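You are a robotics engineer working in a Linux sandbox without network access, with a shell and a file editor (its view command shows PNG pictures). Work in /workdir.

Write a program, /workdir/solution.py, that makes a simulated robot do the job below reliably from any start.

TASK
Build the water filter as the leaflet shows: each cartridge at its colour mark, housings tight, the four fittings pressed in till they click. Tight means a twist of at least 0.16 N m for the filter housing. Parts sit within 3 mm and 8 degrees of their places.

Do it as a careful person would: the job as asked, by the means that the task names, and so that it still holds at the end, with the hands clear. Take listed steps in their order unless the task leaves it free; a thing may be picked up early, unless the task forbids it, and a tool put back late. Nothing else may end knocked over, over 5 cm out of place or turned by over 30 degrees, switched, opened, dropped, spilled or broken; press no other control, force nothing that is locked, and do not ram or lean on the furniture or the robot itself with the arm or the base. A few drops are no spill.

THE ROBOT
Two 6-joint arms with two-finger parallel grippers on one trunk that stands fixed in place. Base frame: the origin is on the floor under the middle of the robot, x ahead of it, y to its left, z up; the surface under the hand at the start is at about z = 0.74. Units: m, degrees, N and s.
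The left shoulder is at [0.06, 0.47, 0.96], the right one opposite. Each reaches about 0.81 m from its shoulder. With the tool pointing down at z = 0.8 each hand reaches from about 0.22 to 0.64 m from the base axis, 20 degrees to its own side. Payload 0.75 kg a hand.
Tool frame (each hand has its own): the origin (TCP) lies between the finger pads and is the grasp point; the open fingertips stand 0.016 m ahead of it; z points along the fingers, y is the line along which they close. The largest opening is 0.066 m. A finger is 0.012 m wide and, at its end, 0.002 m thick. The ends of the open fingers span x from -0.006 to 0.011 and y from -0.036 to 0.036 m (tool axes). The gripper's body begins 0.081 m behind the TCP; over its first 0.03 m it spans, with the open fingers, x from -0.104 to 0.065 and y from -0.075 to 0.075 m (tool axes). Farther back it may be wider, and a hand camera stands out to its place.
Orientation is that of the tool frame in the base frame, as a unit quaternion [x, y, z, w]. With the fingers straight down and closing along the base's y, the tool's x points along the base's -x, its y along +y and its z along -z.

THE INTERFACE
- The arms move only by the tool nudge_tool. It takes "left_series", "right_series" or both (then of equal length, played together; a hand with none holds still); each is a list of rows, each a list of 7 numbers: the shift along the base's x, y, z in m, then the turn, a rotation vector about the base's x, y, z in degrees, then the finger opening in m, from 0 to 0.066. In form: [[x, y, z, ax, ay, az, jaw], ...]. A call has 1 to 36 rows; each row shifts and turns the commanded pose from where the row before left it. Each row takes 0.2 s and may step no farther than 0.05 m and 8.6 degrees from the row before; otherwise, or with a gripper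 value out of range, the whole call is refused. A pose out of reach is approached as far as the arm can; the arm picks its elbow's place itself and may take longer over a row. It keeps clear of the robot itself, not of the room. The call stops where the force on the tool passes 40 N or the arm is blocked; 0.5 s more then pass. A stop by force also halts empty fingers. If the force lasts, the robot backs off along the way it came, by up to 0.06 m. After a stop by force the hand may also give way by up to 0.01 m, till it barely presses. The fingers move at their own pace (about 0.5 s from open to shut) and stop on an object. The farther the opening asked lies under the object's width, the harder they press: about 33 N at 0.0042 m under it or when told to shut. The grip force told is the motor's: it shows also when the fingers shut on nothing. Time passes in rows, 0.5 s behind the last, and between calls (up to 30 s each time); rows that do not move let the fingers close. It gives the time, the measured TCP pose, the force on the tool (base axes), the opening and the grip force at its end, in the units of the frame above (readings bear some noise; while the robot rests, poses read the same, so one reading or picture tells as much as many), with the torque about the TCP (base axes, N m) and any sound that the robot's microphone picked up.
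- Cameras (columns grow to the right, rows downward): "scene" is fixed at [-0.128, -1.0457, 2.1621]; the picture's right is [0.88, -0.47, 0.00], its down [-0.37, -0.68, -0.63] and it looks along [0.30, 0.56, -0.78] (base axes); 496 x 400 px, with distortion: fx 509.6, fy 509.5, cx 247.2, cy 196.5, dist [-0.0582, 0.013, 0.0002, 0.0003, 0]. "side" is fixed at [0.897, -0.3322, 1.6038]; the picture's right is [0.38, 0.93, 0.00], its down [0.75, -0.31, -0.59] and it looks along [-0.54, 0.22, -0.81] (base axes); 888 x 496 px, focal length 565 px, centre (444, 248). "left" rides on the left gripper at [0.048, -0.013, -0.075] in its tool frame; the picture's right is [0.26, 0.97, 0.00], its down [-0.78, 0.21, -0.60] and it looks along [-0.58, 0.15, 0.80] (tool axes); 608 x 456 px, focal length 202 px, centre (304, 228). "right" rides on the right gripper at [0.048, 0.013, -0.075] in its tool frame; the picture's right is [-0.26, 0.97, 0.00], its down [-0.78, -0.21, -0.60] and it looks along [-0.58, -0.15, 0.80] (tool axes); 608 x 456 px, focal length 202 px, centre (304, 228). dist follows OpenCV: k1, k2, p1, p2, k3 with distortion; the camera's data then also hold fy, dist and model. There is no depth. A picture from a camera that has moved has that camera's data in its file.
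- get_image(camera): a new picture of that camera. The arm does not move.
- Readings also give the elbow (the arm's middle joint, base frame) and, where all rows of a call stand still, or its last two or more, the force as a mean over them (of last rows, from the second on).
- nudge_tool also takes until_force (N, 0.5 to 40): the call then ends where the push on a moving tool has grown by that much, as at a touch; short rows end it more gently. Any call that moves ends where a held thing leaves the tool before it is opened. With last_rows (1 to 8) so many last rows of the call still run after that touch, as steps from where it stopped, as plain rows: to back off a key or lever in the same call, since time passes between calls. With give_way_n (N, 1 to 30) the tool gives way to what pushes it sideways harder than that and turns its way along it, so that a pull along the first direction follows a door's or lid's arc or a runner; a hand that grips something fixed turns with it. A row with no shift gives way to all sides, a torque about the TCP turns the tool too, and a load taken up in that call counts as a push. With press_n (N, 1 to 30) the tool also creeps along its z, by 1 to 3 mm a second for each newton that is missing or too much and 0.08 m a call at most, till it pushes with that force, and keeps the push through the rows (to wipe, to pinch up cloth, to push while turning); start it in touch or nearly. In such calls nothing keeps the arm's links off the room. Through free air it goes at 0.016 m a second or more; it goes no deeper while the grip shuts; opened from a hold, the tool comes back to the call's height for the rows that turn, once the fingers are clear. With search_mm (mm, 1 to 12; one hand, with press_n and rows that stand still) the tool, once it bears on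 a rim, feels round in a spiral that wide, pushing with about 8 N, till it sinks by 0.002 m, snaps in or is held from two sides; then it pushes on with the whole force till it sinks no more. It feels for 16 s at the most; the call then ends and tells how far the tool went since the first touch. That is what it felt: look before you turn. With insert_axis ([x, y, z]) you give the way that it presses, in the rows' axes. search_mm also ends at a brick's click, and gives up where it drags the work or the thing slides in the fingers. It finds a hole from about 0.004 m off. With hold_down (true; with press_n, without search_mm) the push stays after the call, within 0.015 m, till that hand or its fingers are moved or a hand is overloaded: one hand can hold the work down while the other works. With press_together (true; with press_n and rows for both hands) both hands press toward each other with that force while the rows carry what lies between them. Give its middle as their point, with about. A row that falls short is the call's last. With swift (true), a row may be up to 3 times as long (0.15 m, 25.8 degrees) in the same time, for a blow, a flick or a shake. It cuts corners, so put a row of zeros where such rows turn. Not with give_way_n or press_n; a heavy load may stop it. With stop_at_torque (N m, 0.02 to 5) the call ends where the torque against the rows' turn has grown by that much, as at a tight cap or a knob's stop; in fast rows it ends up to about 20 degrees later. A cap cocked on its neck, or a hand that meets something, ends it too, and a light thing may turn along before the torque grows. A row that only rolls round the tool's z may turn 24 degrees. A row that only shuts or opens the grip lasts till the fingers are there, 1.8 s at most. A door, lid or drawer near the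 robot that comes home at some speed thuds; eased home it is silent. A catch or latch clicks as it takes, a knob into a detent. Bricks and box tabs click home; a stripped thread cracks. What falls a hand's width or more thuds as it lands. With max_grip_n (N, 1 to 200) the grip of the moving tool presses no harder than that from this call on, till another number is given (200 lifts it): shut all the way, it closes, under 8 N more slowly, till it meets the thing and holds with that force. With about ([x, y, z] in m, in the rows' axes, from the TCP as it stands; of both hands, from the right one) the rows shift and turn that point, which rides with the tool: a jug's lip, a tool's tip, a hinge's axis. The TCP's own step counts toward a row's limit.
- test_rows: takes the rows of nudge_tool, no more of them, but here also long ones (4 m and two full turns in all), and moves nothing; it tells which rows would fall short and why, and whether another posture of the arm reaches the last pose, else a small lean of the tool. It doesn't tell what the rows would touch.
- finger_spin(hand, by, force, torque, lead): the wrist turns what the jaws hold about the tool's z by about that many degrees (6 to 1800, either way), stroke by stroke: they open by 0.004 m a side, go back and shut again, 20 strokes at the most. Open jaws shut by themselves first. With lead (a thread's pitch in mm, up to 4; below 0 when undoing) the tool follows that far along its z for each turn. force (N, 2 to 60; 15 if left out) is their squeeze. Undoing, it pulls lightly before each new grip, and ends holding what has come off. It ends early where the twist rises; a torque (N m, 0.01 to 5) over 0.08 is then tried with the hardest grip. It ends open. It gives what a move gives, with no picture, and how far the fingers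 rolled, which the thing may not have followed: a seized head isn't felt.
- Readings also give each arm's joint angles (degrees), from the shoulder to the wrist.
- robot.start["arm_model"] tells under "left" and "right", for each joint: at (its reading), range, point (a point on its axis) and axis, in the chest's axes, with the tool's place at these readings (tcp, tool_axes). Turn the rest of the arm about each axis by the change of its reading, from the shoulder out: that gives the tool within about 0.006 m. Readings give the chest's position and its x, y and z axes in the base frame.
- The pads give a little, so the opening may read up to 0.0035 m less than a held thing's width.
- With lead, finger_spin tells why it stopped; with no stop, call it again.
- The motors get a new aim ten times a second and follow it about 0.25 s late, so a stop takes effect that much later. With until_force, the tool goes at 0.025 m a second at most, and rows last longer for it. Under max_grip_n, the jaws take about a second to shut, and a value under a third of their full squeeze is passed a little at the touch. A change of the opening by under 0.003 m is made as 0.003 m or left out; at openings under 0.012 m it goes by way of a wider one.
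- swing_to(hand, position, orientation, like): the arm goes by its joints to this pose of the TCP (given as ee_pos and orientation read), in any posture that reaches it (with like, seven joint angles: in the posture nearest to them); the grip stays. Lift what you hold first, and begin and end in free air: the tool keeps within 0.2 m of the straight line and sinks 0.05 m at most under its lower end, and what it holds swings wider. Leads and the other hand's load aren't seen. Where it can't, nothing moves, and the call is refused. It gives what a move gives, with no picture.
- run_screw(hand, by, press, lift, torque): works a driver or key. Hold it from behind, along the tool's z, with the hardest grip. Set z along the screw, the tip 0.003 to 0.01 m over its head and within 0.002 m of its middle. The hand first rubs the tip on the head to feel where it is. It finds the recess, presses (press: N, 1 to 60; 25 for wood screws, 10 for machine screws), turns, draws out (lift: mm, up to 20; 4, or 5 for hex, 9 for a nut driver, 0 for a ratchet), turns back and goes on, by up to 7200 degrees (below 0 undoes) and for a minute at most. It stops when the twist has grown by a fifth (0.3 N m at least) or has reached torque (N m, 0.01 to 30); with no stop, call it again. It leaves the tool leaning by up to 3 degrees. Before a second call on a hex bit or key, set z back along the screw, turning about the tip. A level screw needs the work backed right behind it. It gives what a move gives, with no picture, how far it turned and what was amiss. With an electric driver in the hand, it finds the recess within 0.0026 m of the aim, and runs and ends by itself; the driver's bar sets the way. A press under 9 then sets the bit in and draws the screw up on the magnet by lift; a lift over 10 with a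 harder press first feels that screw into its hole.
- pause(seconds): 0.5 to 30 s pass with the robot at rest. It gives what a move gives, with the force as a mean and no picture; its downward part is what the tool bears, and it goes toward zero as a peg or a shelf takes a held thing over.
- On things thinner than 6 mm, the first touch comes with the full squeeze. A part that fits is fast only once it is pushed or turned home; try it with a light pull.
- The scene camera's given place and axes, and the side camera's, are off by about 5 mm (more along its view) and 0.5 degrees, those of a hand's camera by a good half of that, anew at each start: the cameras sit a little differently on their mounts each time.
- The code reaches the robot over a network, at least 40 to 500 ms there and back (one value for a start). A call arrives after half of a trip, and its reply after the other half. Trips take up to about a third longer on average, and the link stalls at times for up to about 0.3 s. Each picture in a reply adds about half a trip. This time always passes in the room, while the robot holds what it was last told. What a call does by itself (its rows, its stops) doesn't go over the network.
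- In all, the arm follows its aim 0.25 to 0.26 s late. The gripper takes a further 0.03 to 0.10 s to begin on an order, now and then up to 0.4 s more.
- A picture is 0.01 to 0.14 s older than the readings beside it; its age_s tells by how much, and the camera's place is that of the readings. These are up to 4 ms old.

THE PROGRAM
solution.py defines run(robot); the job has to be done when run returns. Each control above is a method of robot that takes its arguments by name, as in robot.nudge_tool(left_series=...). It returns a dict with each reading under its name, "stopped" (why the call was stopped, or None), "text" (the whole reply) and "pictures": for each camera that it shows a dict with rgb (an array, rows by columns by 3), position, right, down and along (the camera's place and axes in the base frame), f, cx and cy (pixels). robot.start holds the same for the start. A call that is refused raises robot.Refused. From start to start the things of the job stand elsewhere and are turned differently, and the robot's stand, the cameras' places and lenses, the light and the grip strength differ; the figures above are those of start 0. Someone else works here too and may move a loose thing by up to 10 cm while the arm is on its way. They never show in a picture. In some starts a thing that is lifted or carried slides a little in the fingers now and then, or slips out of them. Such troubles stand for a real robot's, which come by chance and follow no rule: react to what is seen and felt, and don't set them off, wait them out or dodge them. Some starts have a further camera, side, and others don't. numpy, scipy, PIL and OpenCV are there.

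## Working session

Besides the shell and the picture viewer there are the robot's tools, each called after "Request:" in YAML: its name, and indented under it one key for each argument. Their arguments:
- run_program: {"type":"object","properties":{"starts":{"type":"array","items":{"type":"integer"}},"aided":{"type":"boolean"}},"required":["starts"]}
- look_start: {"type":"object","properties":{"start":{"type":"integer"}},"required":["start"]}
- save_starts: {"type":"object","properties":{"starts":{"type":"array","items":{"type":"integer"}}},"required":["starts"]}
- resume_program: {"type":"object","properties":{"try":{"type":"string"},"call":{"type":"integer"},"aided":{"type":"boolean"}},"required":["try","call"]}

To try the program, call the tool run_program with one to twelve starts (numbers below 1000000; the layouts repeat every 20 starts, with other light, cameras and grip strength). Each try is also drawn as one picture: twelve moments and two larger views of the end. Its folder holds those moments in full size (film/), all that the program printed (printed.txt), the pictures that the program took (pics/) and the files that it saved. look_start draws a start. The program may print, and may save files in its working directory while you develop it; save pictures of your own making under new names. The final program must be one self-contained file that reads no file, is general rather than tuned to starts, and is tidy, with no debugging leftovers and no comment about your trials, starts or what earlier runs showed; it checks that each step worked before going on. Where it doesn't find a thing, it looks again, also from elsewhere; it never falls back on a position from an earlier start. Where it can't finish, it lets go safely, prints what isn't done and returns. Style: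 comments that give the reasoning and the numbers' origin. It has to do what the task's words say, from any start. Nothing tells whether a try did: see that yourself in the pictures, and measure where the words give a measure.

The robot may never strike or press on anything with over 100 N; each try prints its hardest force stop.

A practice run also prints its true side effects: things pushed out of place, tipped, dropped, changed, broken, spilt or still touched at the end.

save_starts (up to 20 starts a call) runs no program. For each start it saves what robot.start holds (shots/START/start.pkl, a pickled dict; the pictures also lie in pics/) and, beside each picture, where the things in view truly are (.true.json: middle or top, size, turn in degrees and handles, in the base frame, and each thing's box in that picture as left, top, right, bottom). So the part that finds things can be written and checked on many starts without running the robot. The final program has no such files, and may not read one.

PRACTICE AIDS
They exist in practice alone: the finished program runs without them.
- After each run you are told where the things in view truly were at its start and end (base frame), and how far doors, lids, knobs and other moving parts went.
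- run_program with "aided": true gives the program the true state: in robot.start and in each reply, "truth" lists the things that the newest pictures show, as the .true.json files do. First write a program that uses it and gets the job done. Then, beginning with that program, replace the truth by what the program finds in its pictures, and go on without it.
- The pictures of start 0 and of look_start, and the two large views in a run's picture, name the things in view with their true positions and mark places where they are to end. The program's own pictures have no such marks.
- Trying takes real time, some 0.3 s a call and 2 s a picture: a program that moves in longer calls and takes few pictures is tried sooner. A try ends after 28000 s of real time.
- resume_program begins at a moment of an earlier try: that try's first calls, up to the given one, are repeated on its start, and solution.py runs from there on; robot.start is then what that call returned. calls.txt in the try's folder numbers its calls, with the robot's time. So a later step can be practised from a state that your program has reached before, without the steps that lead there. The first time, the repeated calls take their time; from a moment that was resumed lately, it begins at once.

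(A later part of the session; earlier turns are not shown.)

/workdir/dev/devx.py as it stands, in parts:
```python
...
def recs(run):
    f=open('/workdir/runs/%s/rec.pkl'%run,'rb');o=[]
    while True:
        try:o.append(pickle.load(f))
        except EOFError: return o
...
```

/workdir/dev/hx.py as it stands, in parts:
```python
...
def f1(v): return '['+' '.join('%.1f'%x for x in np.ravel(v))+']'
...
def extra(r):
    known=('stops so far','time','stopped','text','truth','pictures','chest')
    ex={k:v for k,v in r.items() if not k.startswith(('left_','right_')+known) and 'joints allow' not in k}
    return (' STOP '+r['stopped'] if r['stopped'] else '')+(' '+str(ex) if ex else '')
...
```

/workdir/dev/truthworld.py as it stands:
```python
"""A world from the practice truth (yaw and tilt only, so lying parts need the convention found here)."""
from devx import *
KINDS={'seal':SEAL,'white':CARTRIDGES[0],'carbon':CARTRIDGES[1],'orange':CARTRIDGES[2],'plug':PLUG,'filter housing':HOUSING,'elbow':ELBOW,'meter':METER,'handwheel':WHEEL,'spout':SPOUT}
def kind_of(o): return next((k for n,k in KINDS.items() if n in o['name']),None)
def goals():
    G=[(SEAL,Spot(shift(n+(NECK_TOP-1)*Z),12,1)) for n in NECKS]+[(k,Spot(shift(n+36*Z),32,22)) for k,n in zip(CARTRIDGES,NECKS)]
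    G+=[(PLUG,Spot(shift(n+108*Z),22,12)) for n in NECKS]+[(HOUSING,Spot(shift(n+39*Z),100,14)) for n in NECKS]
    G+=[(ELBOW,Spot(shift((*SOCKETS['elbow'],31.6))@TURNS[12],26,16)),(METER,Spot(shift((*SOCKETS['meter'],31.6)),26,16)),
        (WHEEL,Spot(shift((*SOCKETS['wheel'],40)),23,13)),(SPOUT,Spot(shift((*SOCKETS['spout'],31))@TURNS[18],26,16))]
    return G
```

```bash
cd /workdir; awk '/STEP hou11/,/DONE elb12/' runs/035_start129/log.txt | grep -v "sweep\|CHECKPOINT" | cut -c1-190 | head -90
```

```text
#339 t1044 STEP hou11 [141.2 -317.0 27.8] tilt 92 wall 3911
#339 t1044  route housin 3.2 right row 67  
#342 t1055   confirm True 0.46 moved [0.1 0.3 0.6] B[141.3 -316.8 28.4] t92 y97
#344 t1061   hold w52.1 lean 43 B[142.0 -316.7 28.8] t92 y97
#346 t1063   inhand 0.37/0.37/0.38 at [135.3 -267.1 52.9] moved [0.6 0.0 0.3] B[139.3 -315.9 52.1] t91 y136 w52.1
#346 t1063  route housin 0.9 right row 46  
#348 t1072   LOW share 0.43
#348 t1072   inhand 0.32/0.31/0.32 at [189.7 -53.8 140.1] moved [1.3 -0.1 0.5] B[189.1 -53.8 189.1] t1 y1 w52.1
#350 t1078   push 1.5 err [-1.6 0.3 -0.1 0.0 0.1 0.2] B[187.0 -54.5 97.8] t0 y1 Fz6.0 
#351 t1078   inhand 0.29/0.28/0.28 at [187.3 -54.8 49.1] moved [0.7 -0.1 0.2] B[187.7 -54.6 98.1] t1 y1 w52.1
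#352 t1083   let go
#352 t1083   stroke right lean 45 z 82 angle 30
#467 t1439   let go
#469 t1444 DONE hou11 in 401
#469 t1444 STEP elb12 [79.4 88.4 8.1] tilt 90 wall 5565
#469 t1444  route elbow 27.9 left row 265 [([106, 263, 8], 90), ([10, -196, 0], 0), ([10, -196, 0], 0)] 
#472 t1457   LOW share 0.44
#472 t1457   confirm True 0.64 moved [-1.4 -0.7 0.1] B[78.0 87.7 8.2] t90 y179
#474 t1462   hold w14.4 lean 16 B[78.0 86.7 8.2] t90 y179
#476 t1465   LOW share 0.44
#476 t1465   inhand 0.44/0.44/0.45 at [86.0 66.0 36.6] moved [1.2 0.2 1.3] B[77.9 86.7 36.5] t90 y179 w14.4
#476 t1465  route elbow 23.4 left row 182 [([106, 263, 8], 90), ([10, -196, 0], 0), ([10, -196, 0], 0)] 
#478 t1472   inhand 0.52/0.49/0.59 at [107.7 263.6 37.6] moved [0.6 0.6 -0.6] B[94.9 245.5 37.6] t91 y-58 w14.4
#479 t1476   push 1 err [1.4 0.2 0.4 0.0 -0.6 0.1] B[94.3 245.0 8.4] t90 y-58 Fz1.4 
#480 t1479   let go
#480 t1479  route elbow 19.2 left row 209 [([10, -196, 0], 0), ([10, -196, 0], 0)] 
#483 t1490   confirm True 0.96 moved [2.1 0.7 -0.0] B[94.9 245.5 8.0] t90 y-58
#485 t1496   hold w31.9 lean 30 B[94.9 245.4 8.0] t90 y-58
#487 t1498   inhand 0.74/0.74/0.75 at [107.0 265.4 34.7] moved [0.1 -0.0 0.1] B[94.1 247.3 34.7] t90 y-58 w31.9
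#487 t1498  route elbow 16.2 left row 161 [([10, -196, 0], 0), ([10, -196, 0], 0)] 
#489 t1506   inhand 0.37/0.36/0.36 at [8.9 -196.8 27.1] moved [0.4 -0.2 0.1] B[12.9 -189.2 47.6] t0 y61 w31.9
#494 t1516   push 1.5 err [-0.1 -0.2 -0.4 -0.2 0.0 -0.0] B[13.9 -188.3 29.2] t0 y61 Fz3.3 
#495 t1516   LOW share 0.43
#495 t1516   inhand 0.27/0.27/0.30 at [10.1 -194.8 8.7] moved [0.3 0.9 0.1] B[14.2 -187.4 29.3] t0 y62 w31.9
#496 t1519   push 1 err [0.2 0.3 1.3 0.1 0.1 0.1] B[14.2 -187.7 21.8] t0 y62 Fz5.6 
#497 t1523   let go
#497 t1523  route elbow 10.1 right row 169 [([10, -196, 0], 0)] 
#500 t1534   confirm True 0.71 moved [0.1 -0.5 -0.1] B[14.2 -188.5 20.4] t4 y60
#503 t1542   hold w31.9 lean 4 B[14.1 -188.7 20.5] t4 y60
#505 t1544   inhand 0.28/0.28/0.31 at [10.1 -197.4 27.8] moved [0.5 0.0 0.0] B[14.6 -188.9 47.7] t3 y61 w31.9
#505 t1544  route elbow 8.4 right row 24 [([10, -196, 0], 0)] 
#507 t1550   inhand 0.56/0.59/0.61 at [8.9 -197.0 27.1] moved [0.5 -1.4 0.2] B[2.8 -190.8 47.5] t1 y135 w31.9
#511 t1558   push 1.5 err [-0.0 -0.4 5.4 0.1 -0.1 -0.2] B[3.9 -189.9 34.9] t0 y135 Fz12.0 
#513 t1560   inhand 0.60/0.62/0.63 at [10.9 -195.2 18.5] moved [0.1 -0.0 -0.1] B[4.7 -189.3 39.0] t0 y136 w31.9
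#514 t1563   push 1.5 err [-0.3 -1.2 -1.7 -0.1 -0.2 0.1] B[3.8 -190.8 27.8] t0 y136 Fz1.3 
#515 t1563   inhand 0.53/0.52/0.56 at [10.8 -196.1 7.2] moved [0.3 0.2 -0.1] B[4.1 -190.5 27.6] t2 y136 w31.9
#516 t1567   push 1 err [0.2 -1.1 0.5 0.3 -0.3 0.2] B[4.2 -190.5 21.0] t0 y136 Fz2.5 
#517 t1570   let go
#517 t1570  route elbow 3.0 left row 78  
#521 t1585   confirm True 0.76 moved [-0.9 -0.3 -0.3] B[3.0 -189.9 20.2] t1 y138
#524 t1592   hold w14.8 lean 46 B[3.3 -189.6 20.2] t1 y138
#529 t1602   inhand 0.64/0.64/0.65 at [11.6 -196.1 30.1] moved [1.0 -1.1 0.2] B[5.0 -190.6 50.6] t1 y138 w14.8
#529 t1602  route elbow 0.6 left row 19  
#531 t1607   inhand 0.37/0.43/0.43 at [126.0 78.4 56.6] moved [0.3 0.1 -0.2] B[117.4 78.2 77.0] t0 y-179 w14.8
#533 t1612   push 1.5 err [0.4 0.3 5.3 0.1 -0.4 0.5] B[117.8 75.9 66.4] t0 y-179 Fz9.3 
#535 t1614   inhand 0.39/0.46/0.48 at [124.1 76.4 47.8] moved [0.3 0.0 0.1] B[115.7 76.2 68.3] t0 y-179 w14.8
#538 t1620   push 1.5 err [-0.7 0.1 5.3 0.3 -0.2 0.2] B[116.9 76.0 66.4] t0 y-179 Fz9.9 
#541 t1626   push 1.5 err [0.3 -0.3 5.1 0.3 -0.7 0.1] B[117.3 76.2 66.2] t1 y-179 Fz11.5 
#544 t1632   push 1.5 err [0.3 -0.0 5.4 0.1 -0.5 0.2] B[118.2 74.2 66.6] t1 y-179 Fz11.1 
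#547 t1638   push 1.5 err [0.4 -0.2 5.5 0.2 -0.5 0.3] B[119.3 77.1 66.6] t1 y-179 Fz10.0 
#549 t1640   inhand 0.40/0.47/0.48 at [123.6 76.6 49.0] moved [-0.1 0.1 -0.0] B[115.2 76.3 69.5] t0 y-179 w14.8
#551 t1645   push 1.5 err [-0.7 0.2 4.2 0.0 -0.3 0.1] B[114.8 75.5 65.3] t0 y-179 Fz8.9 
#554 t1652   push 1.5 err [-0.3 0.5 5.4 0.2 -0.5 0.6] B[119.4 75.1 66.5] t1 y-179 Fz9.3 
#559 t1661   push 1.5 err [0.0 -0.4 5.4 0.2 -0.4 0.1] B[117.0 77.9 66.5] t0 y-179 Fz10.0 
#563 t1669   push 1.5 err [0.5 0.0 5.3 0.0 -0.4 0.1] B[116.8 73.3 66.4] t0 y-179 Fz9.4 
#565 t1671   inhand 0.33/0.41/0.41 at [128.3 76.7 48.9] moved [0.3 -0.1 0.1] B[119.9 76.4 69.4] t0 y-179 w14.8
#568 t1678   push 1.5 err [-0.4 -0.2 5.6 -0.0 -0.4 0.0] B[120.2 76.6 66.7] t0 y-179 Fz9.7 
#570 t1682   push 1.5 err [-0.6 -2.0 0.5 -0.1 -0.1 -0.1] B[114.1 74.9 61.6] t0 y-179 Fz2.5 
#571 t1682   inhand 0.37/0.46/0.46 at [122.9 75.1 41.2] moved [0.3 0.1 0.1] B[114.4 75.0 61.7] t0 y-179 w14.8
#572 t1685   push 5 err [-1.0 -0.8 0.0 0.1 0.0 0.3] B[116.9 75.0 52.1] t0 y-179 Fz9.6 
#573 t1687   push 12 err [-1.2 -0.5 -0.1 -0.2 0.1 -0.2] B[116.6 75.2 52.0] t0 y-179 Fz6.0 
#574 t1688   sent l {'may_stop': True}  {'heard': 'snap'}
#574 t1688   push 18 err [-1.3 -0.7 -1.5 -0.3 0.2 0.0] B[116.5 74.9 50.6] t0 y-179 Fz18.3 
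#575 t1692   let go
#575 t1692 DONE elb12 in 248
```

```bash
cd /workdir; awk '/STEP hou10/,/DONE hou10/' runs/035_start134/log.txt | grep -v "sweep\|CHECKPOINT" | cut -c1-190 | head -110
```

```text
#260 t628 STEP hou10 [273.8 276.5 23.6] tilt 82 wall 2390
#260 t628  route housin 1.7 left row 53  
#262 t633   confirm True 0.46 moved [-0.5 -0.0 -0.0] B[273.3 276.5 23.6] t83 y-142
#266 t640   hold w51.3 lean 42 B[273.2 275.7 23.2] t83 y-142
#268 t642   LOW share 0.00
#268 t642   inhand 0.27/0.27/0.27 at [319.9 270.1 41.4] moved [0.4 0.4 -0.2] B[271.7 276.1 48.2] t82 y-142 w51.3
#268 t642  route housin 0.7 left row 48  
#270 t649   inhand 0.27/0.27/0.37 at [188.7 118.2 141.9] moved [0.4 -0.4 0.1] B[189.4 118.3 190.9] t1 y0 w51.3
#275 t658   push 1.5 err [0.2 -2.0 5.5 -0.5 0.1 0.5] B[189.1 115.9 103.6] t1 y1 Fz8.1 
#277 t660   inhand 0.40/0.35/0.42 at [188.7 116.6 56.0] moved [-0.0 0.8 -0.2] B[188.4 116.8 105.0] t0 y1 w51.3
#281 t666   push 1.5 err [0.2 -0.8 5.4 -0.4 -0.5 -0.0] B[189.1 117.1 103.4] t1 y0 Fz6.6 
#286 t674   push 1.5 err [0.8 -1.6 5.3 -0.4 -0.3 0.3] B[189.0 117.0 103.3] t1 y1 Fz7.8 
#288 t677   push 1.5 err [0.3 -0.1 5.6 -0.2 0.2 0.1] B[189.4 116.3 103.6] t0 y0 Fz7.6 
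#293 t685   push 1.5 err [-0.6 -2.3 5.3 -0.5 -0.3 -0.3] B[189.4 117.0 103.4] t1 y0 Fz7.7 
#295 t686   inhand 0.36/0.34/0.46 at [188.7 116.4 57.2] moved [-0.0 0.1 0.2] B[188.6 116.5 106.2] t0 y0 w51.3
#299 t692   push 1.5 err [1.6 -0.3 5.6 -0.4 -0.3 0.1] B[188.5 117.3 103.7] t0 y0 Fz6.7 
#304 t700   push 1.5 err [-1.0 -0.1 5.8 -0.3 0.1 0.0] B[189.9 116.7 103.8] t0 y0 Fz10.1 
#309 t707   push 1.5 err [0.3 -1.6 6.2 -0.5 -0.1 0.2] B[188.6 118.9 104.2] t1 y1 Fz7.6 
#314 t715   push 1.5 err [1.3 1.2 5.3 -0.4 -0.2 0.2] B[189.0 116.7 103.3] t0 y1 Fz8.6 
#316 t717   inhand 0.35/0.33/0.39 at [188.7 116.4 55.4] moved [-0.1 -0.2 0.4] B[188.8 116.7 104.4] t0 y0 w51.3
#320 t723   push 1.5 err [-2.1 -2.5 6.0 -0.6 0.1 -0.1] B[189.7 116.6 104.0] t1 y0 Fz8.4 
#325 t731   push 1.5 err [1.8 -0.8 6.9 -0.6 -0.4 0.4] B[187.9 118.5 105.0] t1 y1 Fz6.2 
#330 t740   push 1.5 err [-1.0 0.9 5.9 0.2 0.1 -0.2] B[189.4 116.0 103.9] t0 y0 Fz8.8 
#335 t748   push 1.5 err [-1.1 -4.1 5.9 -0.8 -0.1 -0.1] B[188.9 117.4 103.9] t1 y0 Fz7.4 
#337 t749   inhand 0.38/0.35/0.38 at [188.4 116.1 56.1] moved [-0.0 -0.4 -1.0] B[188.2 116.3 105.1] t0 y0 w51.3
#341 t756   push 1.5 err [2.1 0.3 5.0 -0.4 -0.5 0.3] B[187.8 116.5 103.1] t1 y1 Fz6.3 
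#346 t764   push 1.5 err [-2.7 -1.2 5.1 -0.1 0.3 -0.4] B[189.8 116.0 103.1] t0 y-0 Fz9.4 
#351 t772   push 1.5 err [1.3 -0.8 7.2 -0.6 -0.2 0.3] B[187.9 120.5 105.2] t1 y1 Fz7.3 
#356 t780   push 1.5 err [0.6 2.0 5.1 -0.2 0.0 -0.0] B[188.9 116.0 103.1] t0 y0 Fz8.7 
#358 t781   inhand 0.40/0.32/0.39 at [188.6 116.8 56.4] moved [-0.2 0.3 0.8] B[188.5 116.9 105.4] t0 y0 w51.3
#362 t788   push 1.5 err [-2.4 -3.8 6.1 -0.5 0.3 -0.5] B[189.3 117.0 104.1] t1 y-0 Fz8.3 
#367 t796   push 1.5 err [3.0 -0.5 6.0 -0.4 -0.5 0.2] B[187.1 117.8 104.0] t1 y1 Fz5.8 
#372 t804   push 1.5 err [-2.6 1.4 5.9 0.2 0.4 -0.5] B[189.0 116.3 103.9] t0 y-0 Fz10.5 
#377 t812   push 1.5 err [-0.7 -4.0 6.4 -0.7 -0.2 0.1] B[187.6 118.7 104.4] t1 y0 Fz6.4 
#378 t816 TROUBLE the housing does not go in
#378 t816  recover
#382 t827   inhand 0.27/0.27/0.28 at [50.7 369.1 29.6] moved [0.0 0.0 -0.0] B[50.7 369.1 78.6] t0 y75 w51.3
#383 t829   push 1 err [-0.0 1.6 5.7 0.8 -0.1 0.3] B[50.1 370.8 54.7] t1 y75 Fz13.7 
#384 t833   let go
#385 t833 STEP hou10 [50.1 369.3 49.0] tilt 0 wall 3758
#385 t833  route housin 1.3 left row 49  
#387 t839   confirm True 0.47 moved [-0.4 1.8 -0.1] B[49.7 371.1 48.9] t1 y76
#389 t843   hold w52.1 lean 14 B[50.0 371.2 48.9] t1 y76
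#391 t845   inhand 0.33/0.33/0.34 at [49.3 371.2 26.9] moved [-0.1 -0.3 0.6] B[49.4 370.9 75.9] t0 y76 w52.1
#391 t845  route housin 0.4 left row 49  
#393 t850   inhand 0.32/0.32/0.33 at [186.8 119.9 141.6] moved [0.0 0.9 -0.3] B[187.2 119.2 190.6] t1 y0 w52.1
#395 t855   push 1.5 err [0.1 -0.3 0.6 -0.2 -0.1 -0.3] B[187.6 117.6 98.6] t0 y0 Fz4.8 
#396 t855   inhand 0.33/0.33/0.35 at [186.8 117.3 49.4] moved [-0.2 -0.4 -0.2] B[187.4 117.2 98.4] t1 y0 w52.1
#397 t859   let go
#397 t859   stroke left lean 25 z 81 angle 150
#430 t984   let go
#432 t988 DONE hou10 in 361
```

```bash
cd /workdir; for r in $(ls runs | cut -d_ -f1 | sort -u | tail -22); do n=$(ls -d runs/${r}_* | wc -l); d=$(ls -d runs/${r}_* | head -1); echo "$r n=$n $(head -1 $d/log.txt 2>/dev/null| cut -c1-20) .. $(grep -h 'END' runs/${r}_*/log.txt 2>/dev/null | cut -d' ' -f2,7 | head -4 | tr '\n' ';')"; done
```

```text
014 n=1 pick white cartridge .. 
015 n=1  builtin #54 t125 l  .. 
016 n=1  .. 
017 n=1 joint 4 .. 
018 n=1 A 1    32   -44   -4 .. 
019 n=1 E    10   -56  -131  .. 
020 n=3 stop time: 266.2 .. 
021 n=1 pick seal cost 3.4 g .. 
022 n=1 pick seal cost 3.4 g .. 
023 n=1 #41 t90 l err [-0.8  .. 
024 n=1 hover #108 t255 l at .. 
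025 n=1 regrip #127 t306 l a .. 
026 n=10 left share 0.86 fing .. 
027 n=1 pick meter cost 1.9  .. 
028 n=3 #40 t100 stock ora1. .. 
029 n=12 #40 t101 stock ora1. .. t398 1506;t364 1506;t394 1506;t381 1507;
030 n=12 #40 t84 stock ora1.2 .. t603 2203;t777 2306;t651 2166;t486 1737;
031 n=12 #40 t88 stock ora1.3 .. t757 2305;t776 2138;t708 2305;t518 1441;
032 n=12 #25 t54   LOW share  .. t1885 4873;t1168 3228;t1561 5487;t1199 4284;
033 n=12 #40 t96 stock ora1.2 .. t1652 4738;t1462 4288;t1351 4077;t473 1485;
034 n=12 #40 t84 stock ora1.2 .. t381 1213;t458 1337;t429 1329;t520 1657;
035 n=12 #40 t99 stock ora1.3 .. t1449 5572;t1974 7002;t1318 5014;t1895 7001;
```

```bash
cd /workdir; awk '/STEP elb12/,/DONE met13/' runs/035_start137/log.txt | grep -v "sweep\|CHECKPOINT\|LOW\|let go\|inhand" | cut -c1-170 | head -120
```

```text
#454 t1305 STEP elb12 [254.6 -309.9 5.0] tilt 99 wall 4984
#454 t1305 TROUBLE no room to grasp the elbow
#454 t1305  make room for elbow
#454 t1305 TROUBLE no room to grasp the meter
#454 t1305  make room for meter
#454 t1305  route spout 2.0 right row 156  
#457 t1345   confirm True 0.30 moved [0.0 0.0 0.0] B[190.4 -338.9 70.8] t4 y-89
#459 t1350   hold w8.7 lean 43 B[190.5 -338.8 70.8] t4 y-89
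#463 t1356  route spout 0.8 right row 156  
#469 t1368   push 1.5 err [0.9 0.8 8.7 0.3 -0.7 -0.0] B[228.6 -144.7 121.9] t1 y-25 Fz6.5 
#472 t1372   push 1.5 err [1.0 0.8 8.5 0.4 -0.5 0.0] B[228.9 -144.8 121.6] t1 y-24 Fz6.9 
#476 t1379   push 1.5 err [-0.1 -1.3 -3.9 -0.3 0.6 -0.2] B[227.1 -146.1 108.9] t1 y-25 Fz1.4 
#478 t1381   push 1 err [-0.4 -0.3 0.8 -0.2 0.2 -0.1] B[227.5 -145.9 106.7] t0 y-25 Fz5.7 
#479 t1385  route meter 27.5 right row 807 [([45, -290, 0], 0), ([10, -196, 0], 0), ([81, 235, 16], 90)] 
#481 t1391   confirm True 0.47 moved [-0.2 -0.3 -0.0] B[258.0 -267.3 7.1] t1 y-180
#484 t1397   hold w30.2 lean 45 B[257.4 -266.7 7.1] t1 y-180
#486 t1399  route meter 25.8 right row 363 [([45, -290, 0], 0), ([10, -196, 0], 0), ([81, 235, 16], 90)] 
#492 t1414   push 1.5 err [-0.3 1.1 7.4 -0.2 -0.1 -0.0] B[44.7 -289.0 34.4] t0 y93 Fz11.7 
#496 t1419   push 1.5 err [0.4 1.5 8.1 0.3 -0.4 -0.1] B[45.6 -288.3 35.2] t1 y93 Fz10.6 
#498 t1423   push 1.5 err [0.0 1.2 7.3 0.1 -0.6 -0.0] B[44.5 -288.0 34.4] t1 y93 Fz12.1 
#502 t1429   push 1.5 err [0.4 1.1 8.0 0.2 -0.5 -0.4] B[45.7 -290.3 35.1] t1 y92 Fz10.5 
#505 t1434   push 1.5 err [-0.3 0.3 8.0 -0.4 -0.2 0.1] B[45.9 -288.4 35.1] t0 y93 Fz13.7 
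#508 t1438   push 1.5 err [-0.3 2.0 1.8 0.4 -0.3 0.3] B[42.7 -288.2 28.9] t1 y93 Fz0.9 
#510 t1441   push 1 err [-2.3 1.7 1.9 0.4 0.3 -0.1] B[42.6 -288.2 19.9] t1 y93 Fz4.1 
#511 t1444  route meter 20.1 right row 311 [([10, -196, 0], 0), ([81, 235, 16], 90)] 
#513 t1451   confirm True 0.59 moved [2.2 1.5 -1.5] B[47.2 -288.5 16.5] t5 y82
#513 t1451  route meter 20.1 right row 311 [([10, -196, 0], 0), ([81, 235, 16], 90)] 
#515 t1454   confirm True 0.56 moved [-0.9 -1.4 0.9] B[46.3 -289.8 17.5] t0 y82
#517 t1459   hold w30.2 lean 0 B[45.8 -289.6 17.4] t0 y82
#519 t1461  route meter 19.0 right row 311 [([10, -196, 0], 0), ([81, 235, 16], 90)] 
#524 t1471   push 1.5 err [-0.4 -0.5 -2.6 0.0 0.0 0.1] B[9.6 -195.9 24.5] t0 y30 Fz1.3 
#526 t1474   push 1 err [0.2 -0.2 0.4 -0.0 -0.1 -0.0] B[10.3 -195.7 18.4] t0 y30 Fz3.7 
#527 t1477  route meter 13.7 left row 812 [([81, 235, 16], 90)] 
#530 t1488   confirm True 0.65 moved [-0.6 0.8 1.7] B[9.5 -194.7 19.7] t0 y29
#533 t1494   hold w30.2 lean 45 B[9.6 -194.5 19.7] t0 y29
#535 t1496  route meter 12.2 left row 812 [([81, 235, 16], 90)] 
#538 t1507   push 1 err [-0.5 0.8 0.9 -0.2 0.1 -0.2] B[86.9 253.1 17.0] t90 y159 Fz2.9 
#539 t1510  route meter 4.5 left row 1198  
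#541 t1516   confirm True 0.56 moved [-2.8 1.4 0.2] B[84.7 253.8 16.2] t90 y159
#544 t1522   hold w6.7 lean 45 B[84.5 253.9 16.2] t90 y159
#546 t1524  route meter 0.7 left row 1276  
#549 t1534   push 1 err [-0.4 0.1 2.3 0.0 -0.1 -0.2] B[71.4 -56.7 20.3] t180 y-125 Fz5.5 
#550 t1538  route elbow 52.2 right row 434 [([36, -311, 14], 90), ([10, -196, 0], 0)] 2s
#553 t1551   confirm True 0.52 moved [1.3 -1.6 0.4] B[255.8 -311.5 5.4] t103 y41
#557 t1559   hold w6.7 lean 34 B[255.7 -311.6 5.3] t103 y41
#559 t1561  route elbow 20.5 right row 468 [([36, -311, 14], 90), ([10, -196, 0], 0)] 
#565 t1579   push 1 err [-1.1 -0.1 -1.0 -0.2 0.1 0.0] B[32.3 -333.0 13.1] t90 y-30 Fz2.0 
#566 t1583  route elbow 11.1 right row 163 [([10, -196, 0], 0)] 
#569 t1596   confirm False 0.00 moved [0.0 0.0 0.0] B[33.4 -332.9 8.0] t90 y-30
#573 t1605    seek 2 q1.40 [27.9 -323.2 8.2] B[27.9 -323.2 8.2] t90 y-25
#573 t1605   hunted elbow q1.40 [27.9 -323.2 8.2] B[27.9 -323.2 8.2] t90 y-25
#573 t1605  route elbow 11.0 right row 163 [([10, -196, 0], 0)] 
#575 t1612   confirm True 0.83 moved [0.5 1.2 0.2] B[28.4 -322.1 8.3] t90 y-23
#581 t1623   hold w32.2 lean 45 B[29.6 -322.6 8.3] t90 y-23
#583 t1625  route elbow 8.5 right row 174 [([10, -196, 0], 0)] 
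#588 t1638   push 1.5 err [1.9 0.2 0.5 0.1 -0.3 -0.1] B[10.2 -187.0 30.0] t0 y102 Fz2.4 
#590 t1641   push 1 err [1.7 0.2 1.5 0.2 -0.6 -0.2] B[10.1 -186.9 22.1] t1 y102 Fz2.6 
#591 t1644  route elbow 2.7 left row 78  
#594 t1655   confirm True 0.67 moved [-1.5 -0.1 -0.9] B[6.7 -187.3 19.6] t1 y109
#597 t1662   hold w14.6 lean 44 B[6.8 -187.2 19.6] t1 y109
#602 t1674 TROUBLE the elbow does not come with the hand
#602 t1674  recover
#604 t1676 STEP elb12 [3.6 -181.6 27.6] tilt 3 wall 6107
#608 t1686    seek 2 q1.34 [23.5 -171.0 8.1] B[23.5 -171.0 8.1] t90 y-179
#608 t1686   hunted elbow q1.34 [23.5 -171.0 8.1] B[23.5 -171.0 8.1] t90 y-179
#608 t1686  route elbow 18.8 left row 209 [([10, -196, 0], 0), ([10, -196, 0], 0)] 
#610 t1693   confirm True 0.92 moved [-0.3 -0.1 -0.1] B[23.2 -171.1 8.1] t90 y-179
#612 t1697   hold w32.1 lean 30 B[23.7 -171.1 8.1] t90 y-179
#614 t1699  route elbow 15.9 left row 163 [([10, -196, 0], 0), ([10, -196, 0], 0)] 
#618 t1711   push 1.5 err [-0.1 -2.2 6.7 -0.7 -0.2 -0.4] B[18.1 -195.6 36.3] t1 y16 Fz10.2 
#622 t1717   push 1.5 err [1.4 -1.5 7.0 -0.8 -0.3 0.2] B[19.7 -194.9 36.7] t1 y16 Fz9.1 
#625 t1722   push 1.5 err [-0.6 -1.7 3.3 -0.7 0.0 0.0] B[16.8 -194.4 32.9] t1 y16 Fz3.6 
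#627 t1725   push 1 err [-1.3 -1.0 1.5 -0.3 0.0 -0.0] B[16.8 -194.3 22.1] t0 y16 Fz3.1 
#628 t1728  route elbow 9.7 right row 72 [([10, -196, 0], 0)] 
#631 t1739   confirm True 0.71 moved [-0.3 0.5 1.4] B[17.9 -192.6 21.9] t2 y15
#637 t1750   hold w14.8 lean 2 B[17.8 -192.3 21.9] t2 y15
#639 t1752  route elbow 8.1 right row 24 [([10, -196, 0], 0)] 
#646 t1765   push 1.5 err [0.5 0.5 6.1 -0.1 -0.1 0.1] B[9.2 -186.7 35.6] t0 y99 Fz10.7 
#651 t1772   push 1.5 err [-0.4 0.5 -1.9 -0.2 0.1 0.1] B[8.2 -186.7 27.6] t0 y99 Fz1.6 
#653 t1775   push 1 err [-1.3 0.6 1.1 0.3 0.0 0.2] B[7.3 -186.4 21.6] t0 y99 Fz3.0 
#654 t1778  route elbow 2.7 left row 78  
#657 t1789   confirm True 0.77 moved [-0.5 1.1 -1.1] B[8.1 -186.0 19.4] t1 y100
#660 t1795   hold w14.6 lean 46 B[6.9 -186.2 19.3] t1 y100
#662 t1797  route elbow 0.7 left row 21  
#667 t1813   push 1.5 err [-0.0 -1.0 4.9 -0.4 -0.4 -0.1] B[119.7 71.3 66.0] t1 y179 Fz10.9 
#670 t1818   push 1.5 err [-0.8 0.2 -0.6 0.2 0.4 -0.1] B[119.0 72.6 60.5] t0 y179 Fz1.7 
#672 t1820   push 5 err [0.3 0.4 0.3 0.0 0.0 0.0] B[120.0 72.6 52.4] t0 y179 Fz7.5 
#673 t1822   push 12 err [0.2 0.2 0.1 0.0 -0.1 0.0] B[120.0 72.5 52.2] t0 y179 Fz14.8 
#674 t1823   sent l {'may_stop': True}  {'heard': 'snap'}
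#674 t1823   push 18 err [0.0 0.6 -0.9 -0.1 0.3 -0.0] B[119.7 72.8 51.2] t0 y179 Fz14.3 
#675 t1827 DONE elb12 in 522
#675 t1827 STEP met13 [71.8 -56.7 18.1] tilt 180 wall 6589
#675 t1827  route meter 18.2 left row 1198 [([40, 101, 16], 90)] 
#678 t1839   confirm True 0.43 moved [-0.8 -0.3 0.1] B[71.0 -57.0 18.1] t180 y-126
#680 t1843   hold w5.0 lean 45 B[70.4 -57.3 18.1] t180 y-126
#682 t1846  route meter 15.2 left row 669 [([40, 101, 16], 90)] 
#685 t1855   push 1 err [-0.1 -0.1 -0.1 -0.2 0.4 0.1] B[46.2 117.7 15.8] t90 y161 Fz2.0 
#686 t1858  route meter 2.8 left row 789  
#688 t1864   confirm True 0.39 moved [1.5 -3.4 -0.1] B[47.8 114.4 15.9] t91 y166
#691 t1870   hold w30.2 lean 31 B[48.3 114.3 15.9] t91 y166
#693 t1872  route meter 1.3 left row 214  
#700 t1889   push 1.5 err [0.4 -0.0 -0.9 0.1 0.0 0.2] B[127.5 -15.2 57.8] t0 y-0 Fz3.2 
#702 t1892   push 5 err [1.0 0.4 1.7 -0.0 -0.3 0.2] B[127.9 -14.9 51.4] t0 y-1 Fz10.1 
#703 t1893   push 12 err [0.7 0.2 1.1 -0.2 -0.1 0.1] B[127.5 -15.1 50.8] t0 y-1 Fz14.7 
#704 t1895   sent l {'may_stop': True}  {'heard': 'snap'}
#704 t1895   push 18 err [0.5 0.2 0.3 -0.2 -0.0 0.2] B[127.3 -15.1 50.0] t0 y-1 Fz18.3 
#705 t1899 DONE met13 in 72
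```

```bash
cd /workdir/dev; cat > /tmp/a.py <<'E'
from hx import *
import sys
def show(run,a,b,hand):
    R=recs(run)
    for n in range(a,b):
        name,kw,r=R[n][:3]
        if name=='get_image': print(n,'img'); continue
        print(n,name,len(kw.get(hand+'_series',[])),'t%.0f'%r['time'],f1(1000*np.array(r[hand+'_ee_pos'])),'F',r[hand+'_contact_force'],'T',r[hand+'_wrist_torque'],'w%.1f'%(1000*r[hand+'_grip_width']),extra(r))
show('035_start137',594,605,'left')
print()
show('035_start137',658,664,'left')
print()
show('035_start129',521,531,'left')
E
python3 /tmp/a.py 2>&1 || (cp /tmp/a.py ./_a.py; python3 _a.py)
```

```text
Traceback (most recent call last):
  File "/tmp/a.py", line 1, in <module>
    from hx import *
ModuleNotFoundError: No module named 'hx'
594 img
595 nudge_tool 10 t1658 [425.2 -50.8 811.9] F [4.4, -4.4, -3.6] T [-0.02, 0.06, -0.07] w29.7 
596 nudge_tool 8 t1661 [432.8 -73.4 788.8] F [-4.2, 3.9, 1.6] T [-0.01, -0.04, 0.04] w29.7 
597 nudge_tool 3 t1662 [432.8 -74.1 789.4] F [-1.5, 1.6, 2.1] T [0.02, 0.03, 0.01] w14.6 
598 nudge_tool 7 t1664 [430.7 -70.3 791.6] F [14.2, -18.7, -16.8] T [-0.07, -0.21, 0.01] w14.6 
599 nudge_tool 7 t1666 [430.2 -69.5 793.0] F [11.6, -15.8, -16.1] T [-0.02, -0.17, 0.11] w14.6 
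600 nudge_tool 7 t1668 [429.8 -68.9 794.5] F [9.8, -12.4, -13.1] T [0.04, -0.14, 0.05] w14.6 
601 nudge_tool 7 t1670 [429.4 -69.1 797.3] F [2.1, -0.8, -8.8] T [0.09, -0.02, 0.06] w14.6 
602 nudge_tool 13 t1674 [423.1 -47.3 821.0] F [4.3, -5.3, -3.3] T [0.0, 0.04, -0.02] w29.5 
603 swing_to 0 t1675 [423.4 -47.1 821.1] F [-1.0, 0.5, -0.4] T [-0.05, -0.01, 0.02] w29.5 
604 swing_to 0 t1676 [423.4 -47.2 821.2] F [-1.2, 0.8, -0.4] T [0.0, -0.05, 0.04] w29.5 

658 nudge_tool 7 t1791 [428.3 -47.0 813.7] F [3.6, -3.0, -2.4] T [0.0, -0.01, 0.08] w30.1 
659 nudge_tool 8 t1794 [434.0 -71.9 789.7] F [-4.2, 3.5, 2.3] T [-0.03, -0.03, 0.02] w30.1 
660 nudge_tool 3 t1795 [432.5 -73.3 790.5] F [-4.9, 5.6, 3.6] T [0.08, -0.02, -0.01] w14.6 
661 nudge_tool 7 t1797 [432.2 -72.1 816.8] F [5.1, -4.5, -3.5] T [0.04, 0.05, -0.03] w14.6 
662 img
663 nudge_tool 36 t1806 [528.9 150.1 867.2] F [4.1, -3.7, -2.3] T [-0.03, 0.06, 0.05] w14.6 

521 img
522 nudge_tool 9 t1588 [410.5 -136.6 787.5] F [-2.4, 6.7, 2.6] T [-0.02, 0.0, -0.04] w30.0 
523 nudge_tool 5 t1590 [411.2 -137.5 789.5] F [-1.4, 1.2, -2.5] T [-0.05, 0.0, 0.03] w30.0 
524 nudge_tool 3 t1592 [411.4 -138.5 790.6] F [1.5, -5.4, 1.1] T [0.12, 0.04, 0.02] w14.8 
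525 nudge_tool 7 t1594 [408.7 -135.5 792.5] F [10.4, -22.4, -15.9] T [-0.39, -0.03, -0.15] w14.8 
526 nudge_tool 7 t1597 [408.5 -135.1 794.6] F [6.2, -13.5, -13.8] T [-0.28, 0.03, -0.05] w14.8 
527 nudge_tool 7 t1599 [408.1 -135.0 796.5] F [8.6, -20.1, -12.9] T [-0.21, 0.02, -0.11] w14.8 
528 nudge_tool 7 t1602 [412.6 -138.3 821.1] F [1.6, -2.0, -2.9] T [0.06, 0.03, 0.01] w14.8 
529 img
530 nudge_tool 18 t1607 [528.6 127.1 845.7] F [0.6, -0.3, 0.9] T [-0.01, 0.03, 0.02] w14.8 
```

```bash
cd /workdir; rm -f dev/_a.py; for k in 135 136 138 129; do echo == $k; awk '/STEP met13/,/DONE met13/' runs/035_start$k/log.txt | grep -v "sweep\|CHECKPOINT\|LOW\|let go" | cut -c1-150 | grep -v "push 1.5" | head -36; done
```

```text
== 135
#437 t1170 STEP met13 [237.7 -328.0 18.1] tilt 0 wall 4605
#437 t1170  route meter 28.8 right row 770  
#441 t1187   confirm True 0.53 moved [0.5 -1.3 0.1] B[238.1 -329.3 18.2] t1 y59
#443 t1191   hold w30.5 lean 59 B[238.4 -329.3 18.2] t1 y59
#445 t1193   inhand 0.36/0.36/0.37 at [236.8 -329.6 25.5] moved [-0.2 0.4 -0.3] B[237.2 -329.3 43.6] t1 y59 w30.5
#445 t1193  route meter 0.9 right row 0  
#448 t1202   inhand 0.31/0.32/0.33 at [126.1 -14.2 56.6] moved [0.6 -0.6 -0.6] B[125.8 -14.1 74.7] t1 y-0 w30.5
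#454 t1210   inhand 0.22/0.23/0.26 at [128.0 -15.8 37.4] moved [0.1 -0.0 0.1] B[128.0 -15.7 55.5] t0 y-1 w30.5
#455 t1213   push 5 err [1.8 -0.4 1.7 -0.1 -0.5 -0.1] B[128.6 -15.2 51.4] t0 y0 Fz10.1 
#456 t1214   push 12 err [1.2 -0.9 1.7 0.0 -0.3 0.0] B[128.0 -15.6 51.4] t0 y0 Fz10.8 
#457 t1216   sent r {'may_stop': True}  {'heard': 'snap'}
#457 t1216   push 18 err [1.5 -1.0 0.5 -0.0 -0.2 0.2] B[128.3 -15.7 50.2] t0 y0 Fz18.8 
#458 t1219 DONE met13 in 50
== 136
#465 t1318 STEP met13 [311.5 -271.6 7.1] tilt 180 wall 5052
#465 t1318  route meter 28.8 right row 1292 [([137, -214, 36], 180), ([85, -210, 16], 90), ([129, -15, 33], 0)] 
#469 t1335   confirm True 0.42 moved [-0.3 -0.3 0.2] B[311.2 -271.9 7.3] t180 y99
#472 t1341   hold w6.8 lean 30 B[311.1 -271.7 7.3] t180 y99
#474 t1343   inhand 0.47/0.47/0.48 at [309.2 -272.3 49.2] moved [-0.2 0.4 0.3] B[309.0 -272.1 31.2] t179 y99 w6.8
#474 t1343  route meter 25.1 right row 1293 [([137, -214, 36], 180), ([85, -210, 16], 90), ([129, -15, 33], 0)] 
#476 t1349   inhand 0.57/0.57/0.56 at [135.6 -215.5 62.2] moved [-0.2 -0.1 -0.1] B[135.4 -215.5 44.2] t179 y50 w6.8
#477 t1352   push 1 err [-0.7 -2.1 0.9 -0.2 -0.1 -0.4] B[136.6 -215.8 18.9] t180 y50 Fz5.2 
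#478 t1356  route meter 21.5 right row 1281 [([85, -210, 16], 90), ([129, -16, 33], 0)] 
#480 t1359   confirm True 0.60 moved [-1.0 -2.3 0.2] B[136.3 -215.9 18.3] t180 y50
#483 t1365   hold w6.5 lean 45 B[136.1 -216.2 18.3] t180 y50
#485 t1367   inhand 0.54/0.54/0.54 at [135.7 -217.2 62.3] moved [0.1 -0.0 -0.2] B[135.5 -217.1 44.2] t179 y50 w6.5
#485 t1367  route meter 17.8 right row 654 [([85, -210, 16], 90), ([129, -15, 33], 0)] 
#488 t1377   inhand 0.52/0.57/0.62 at [84.3 -210.0 42.1] moved [0.1 0.2 -0.2] B[102.2 -207.5 42.0] t90 y-82 w6.5
#489 t1380   push 1 err [-0.2 -0.0 0.8 -0.0 0.1 -0.1] B[102.5 -207.2 16.8] t90 y-82 Fz4.5 
#490 t1384  route meter 10.2 right row 750 [([129, -15, 33], 0)] 
#492 t1392   confirm True 0.55 moved [0.3 1.2 -0.1] B[103.0 -206.0 15.9] t89 y-82
#494 t1396   hold w30.4 lean 14 B[103.1 -206.6 15.9] t89 y-82
#496 t1398   inhand 0.53/0.53/0.50 at [84.6 -210.2 41.5] moved [-0.1 0.1 -0.3] B[102.5 -207.8 42.0] t89 y-82 w30.4
#496 t1398  route meter 8.3 right row 174 [([129, -15, 33], 0)] 
#498 t1406   inhand 0.35/0.36/0.39 at [127.5 -13.0 59.9] moved [0.5 0.4 0.4] B[127.1 -13.2 77.9] t2 y-54 w30.0
#503 t1413   inhand 0.30/0.35/0.35 at [128.8 -15.7 40.1] moved [0.1 -0.0 -0.1] B[128.8 -15.9 58.1] t1 y-54 w30.0
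#504 t1416   push 1 err [-0.6 -0.3 -0.0 0.0 -0.3 0.4] B[128.5 -15.6 51.1] t0 y-54 Fz4.4 
#510 t1437    seek 2 q0.45 [129.1 -14.8 51.0] B[129.1 -14.8 51.0] t1 y-59
#510 t1437    seek 2 q0.41 [129.2 -14.8 51.0] B[129.2 -14.8 51.0] t0 y-60
#510 t1437   hunted meter q0.41 [129.2 -14.8 51.0] B[129.2 -14.8 51.0] t0 y-60
#510 t1437  route meter 3.0 left row 818  
#512 t1443   confirm True 0.47 moved [1.4 0.2 0.1] B[130.6 -14.5 51.1] t0 y-59
#515 t1449   hold w30.4 lean 30 B[130.3 -15.0 51.1] t0 y-59
#517 t1451   inhand 0.38/0.38/0.37 at [130.1 -14.2 58.5] moved [0.4 -0.6 0.4] B[129.8 -14.2 76.6] t1 y-58 w30.4
#517 t1451  route meter 0.9 left row 817  
#519 t1456   inhand 0.36/0.35/0.41 at [127.6 -13.5 56.4] moved [-1.1 -0.1 -0.7] B[127.9 -13.4 74.5] t1 y-1 w30.4
#524 t1464   inhand 0.33/0.33/0.37 at [129.5 -15.0 33.0] moved [0.0 -0.2 -0.5] B[129.8 -14.6 51.0] t1 y-3 w30.4
#525 t1467   push 5 err [0.8 0.2 0.3 0.0 0.2 0.4] B[129.7 -14.6 49.9] t0 y0 Fz7.0 
#526 t1469   push 12 err [0.8 0.5 0.1 -0.2 0.3 0.2] B[129.7 -14.4 49.7] t0 y0 Fz7.9 
#527 t1470   push 18 err [0.9 0.6 -0.0 -0.4 0.4 0.2] B[129.7 -14.4 49.6] t1 y0 Fz11.6 
== 138
#549 t1562 STEP met13 [245.9 -302.4 18.1] tilt 0 wall 6080
#549 t1562 TROUBLE no room to grasp the meter
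#549 t1562  make room for meter
#559 t1599    seek 4 q0.71 [196.0 -338.4 70.8] B[196.0 -338.4 70.8] t4 y-80
#559 t1599    seek 4 q0.56 [196.0 -338.4 70.8] B[196.0 -338.4 70.8] t4 y-80
#559 t1599   hunted spout q0.56 [196.0 -338.4 70.8] B[196.0 -338.4 70.8] t4 y-80
#559 t1599  route spout 1.7 right row 156  
#561 t1613   confirm True 0.38 moved [0.0 0.0 0.0] B[196.0 -338.4 70.8] t4 y-80
#563 t1618   hold w8.6 lean 43 B[196.0 -338.4 70.8] t4 y-80
#565 t1620   inhand - at [189.6 -305.6 26.3] moved [0.0 0.0 0.0] B[196.1 -338.9 97.3] t4 y-80 w8.6
#565 t1620  route spout 0.6 right row 156  
#567 t1627   inhand - at [206.5 -127.5 62.8] moved [0.0 -0.0 0.0] B[235.0 -128.4 136.2] t1 y-2 w8.6
#573 t1636   inhand - at [202.7 -128.2 35.5] moved [0.0 0.0 0.0] B[232.5 -129.0 108.3] t0 y-2 w8.6
#574 t1639   push 1 err [-0.7 0.1 0.3 0.1 0.0 -0.3] B[233.6 -128.9 106.2] t0 y-2 Fz4.5 
#575 t1643  route meter 1.8 right row 242  
#577 t1649   confirm True 0.60 moved [0.1 -0.1 -0.1] B[246.0 -302.5 18.0] t0 y-73
#582 t1658   hold w30.4 lean 30 B[245.6 -303.0 18.0] t0 y-73
#584 t1660   inhand 0.46/0.46/0.45 at [244.3 -304.6 27.3] moved [0.0 -0.4 0.0] B[244.1 -304.5 45.4] t1 y-74 w30.4
#584 t1660  route meter 0.5 right row 242  
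#586 t1667   inhand 0.34/0.36/0.34 at [126.2 -13.5 57.8] moved [0.3 -0.2 -0.2] B[126.3 -13.1 75.9] t1 y5 w30.4
#589 t1672   inhand 0.30/0.33/0.30 at [125.8 -15.2 37.1] moved [0.3 -0.2 -0.2] B[126.0 -15.2 55.1] t1 y1 w30.4
#590 t1675   push 5 err [1.0 -0.2 1.2 -0.2 -0.2 -0.2] B[126.8 -14.6 50.8] t0 y2 Fz12.2 
#591 t1676   push 12 err [0.7 -0.4 1.2 -0.0 -0.4 -0.1] B[126.6 -14.7 50.8] t0 y2 Fz12.6 
#592 t1678   sent r {'may_stop': True}  {'heard': 'snap'}
#592 t1678   push 18 err [0.8 -0.2 0.3 0.0 -0.0 -0.3] B[126.5 -14.5 49.9] t0 y2 Fz19.2 
#593 t1682 DONE met13 in 120
== 129
#575 t1692 STEP met13 [159.3 -248.2 18.2] tilt 0 wall 6388
#575 t1692  route meter 8.8 right row 276 [([10, -196, 0], 0)] 
#578 t1705   confirm True 0.55 moved [-0.3 -0.1 0.2] B[158.9 -248.3 18.4] t1 y170
#580 t1710   hold w30.4 lean 15 B[159.0 -248.1 18.4] t1 y170
#582 t1712   inhand 0.35/0.35/0.35 at [157.7 -249.1 26.8] moved [-0.2 0.2 0.2] B[158.1 -249.1 44.8] t1 y171 w30.4
#582 t1712  route meter 7.7 right row 276 [([10, -196, 0], 0)] 
#584 t1719   inhand 0.41/0.41/0.44 at [8.8 -195.2 27.3] moved [0.6 0.3 0.8] B[8.7 -195.6 45.3] t1 y-82 w30.4
#589 t1728   inhand 0.35/0.38/0.40 at [10.2 -196.0 17.3] moved [0.2 -0.4 0.1] B[10.3 -196.1 35.3] t0 y-80 w30.4
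#601 t1751   inhand 0.41/0.44/0.44 at [9.4 -196.3 7.9] moved [-0.1 0.2 -0.4] B[9.6 -196.7 26.0] t1 y-82 w30.4
#602 t1754   push 1 err [-0.1 -0.9 1.1 0.2 0.1 0.0] B[9.9 -196.3 19.1] t0 y-81 Fz5.0 
#603 t1757  route meter 2.2 right row 219  
#605 t1764   confirm True 0.62 moved [-0.6 -0.3 1.2] B[9.4 -195.8 19.2] t1 y-81
#607 t1770   hold w30.4 lean 45 B[9.2 -196.1 19.2] t1 y-81
#609 t1772   inhand 0.40/0.40/0.41 at [9.1 -197.0 28.5] moved [0.2 -0.2 0.3] B[9.2 -197.0 46.6] t0 y-81 w30.4
#609 t1772  route meter 0.7 right row 219  
#611 t1779   inhand 0.36/0.35/0.33 at [127.0 -12.7 58.4] moved [-0.2 -0.8 -1.2] B[126.8 -12.8 76.5] t1 y1 w30.4
#618 t1791   inhand 0.33/0.31/0.33 at [125.1 -14.8 47.7] moved [-0.1 -0.1 0.5] B[125.6 -14.5 65.8] t2 y1 w30.4
#627 t1808   inhand 0.23/0.28/0.28 at [125.7 -13.9 39.0] moved [-0.2 -0.3 -0.3] B[126.2 -13.3 57.0] t2 y1 w30.4
#628 t1812   push 5 err [0.3 -0.8 1.6 0.2 0.0 -0.2] B[126.1 -13.6 51.2] t0 y1 Fz4.0 
#629 t1814   push 12 err [0.6 -0.4 1.2 0.0 -0.3 0.3] B[126.5 -13.2 50.9] t0 y1 Fz18.5 
#630 t1816   sent r {'may_stop': True}  {'heard': 'snap'}
#630 t1816   push 18 err [0.8 -1.1 -0.0 0.1 -0.0 -0.2] B[126.6 -13.9 49.6] t0 y1 Fz21.9 
#631 t1820 DONE met13 in 127
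```

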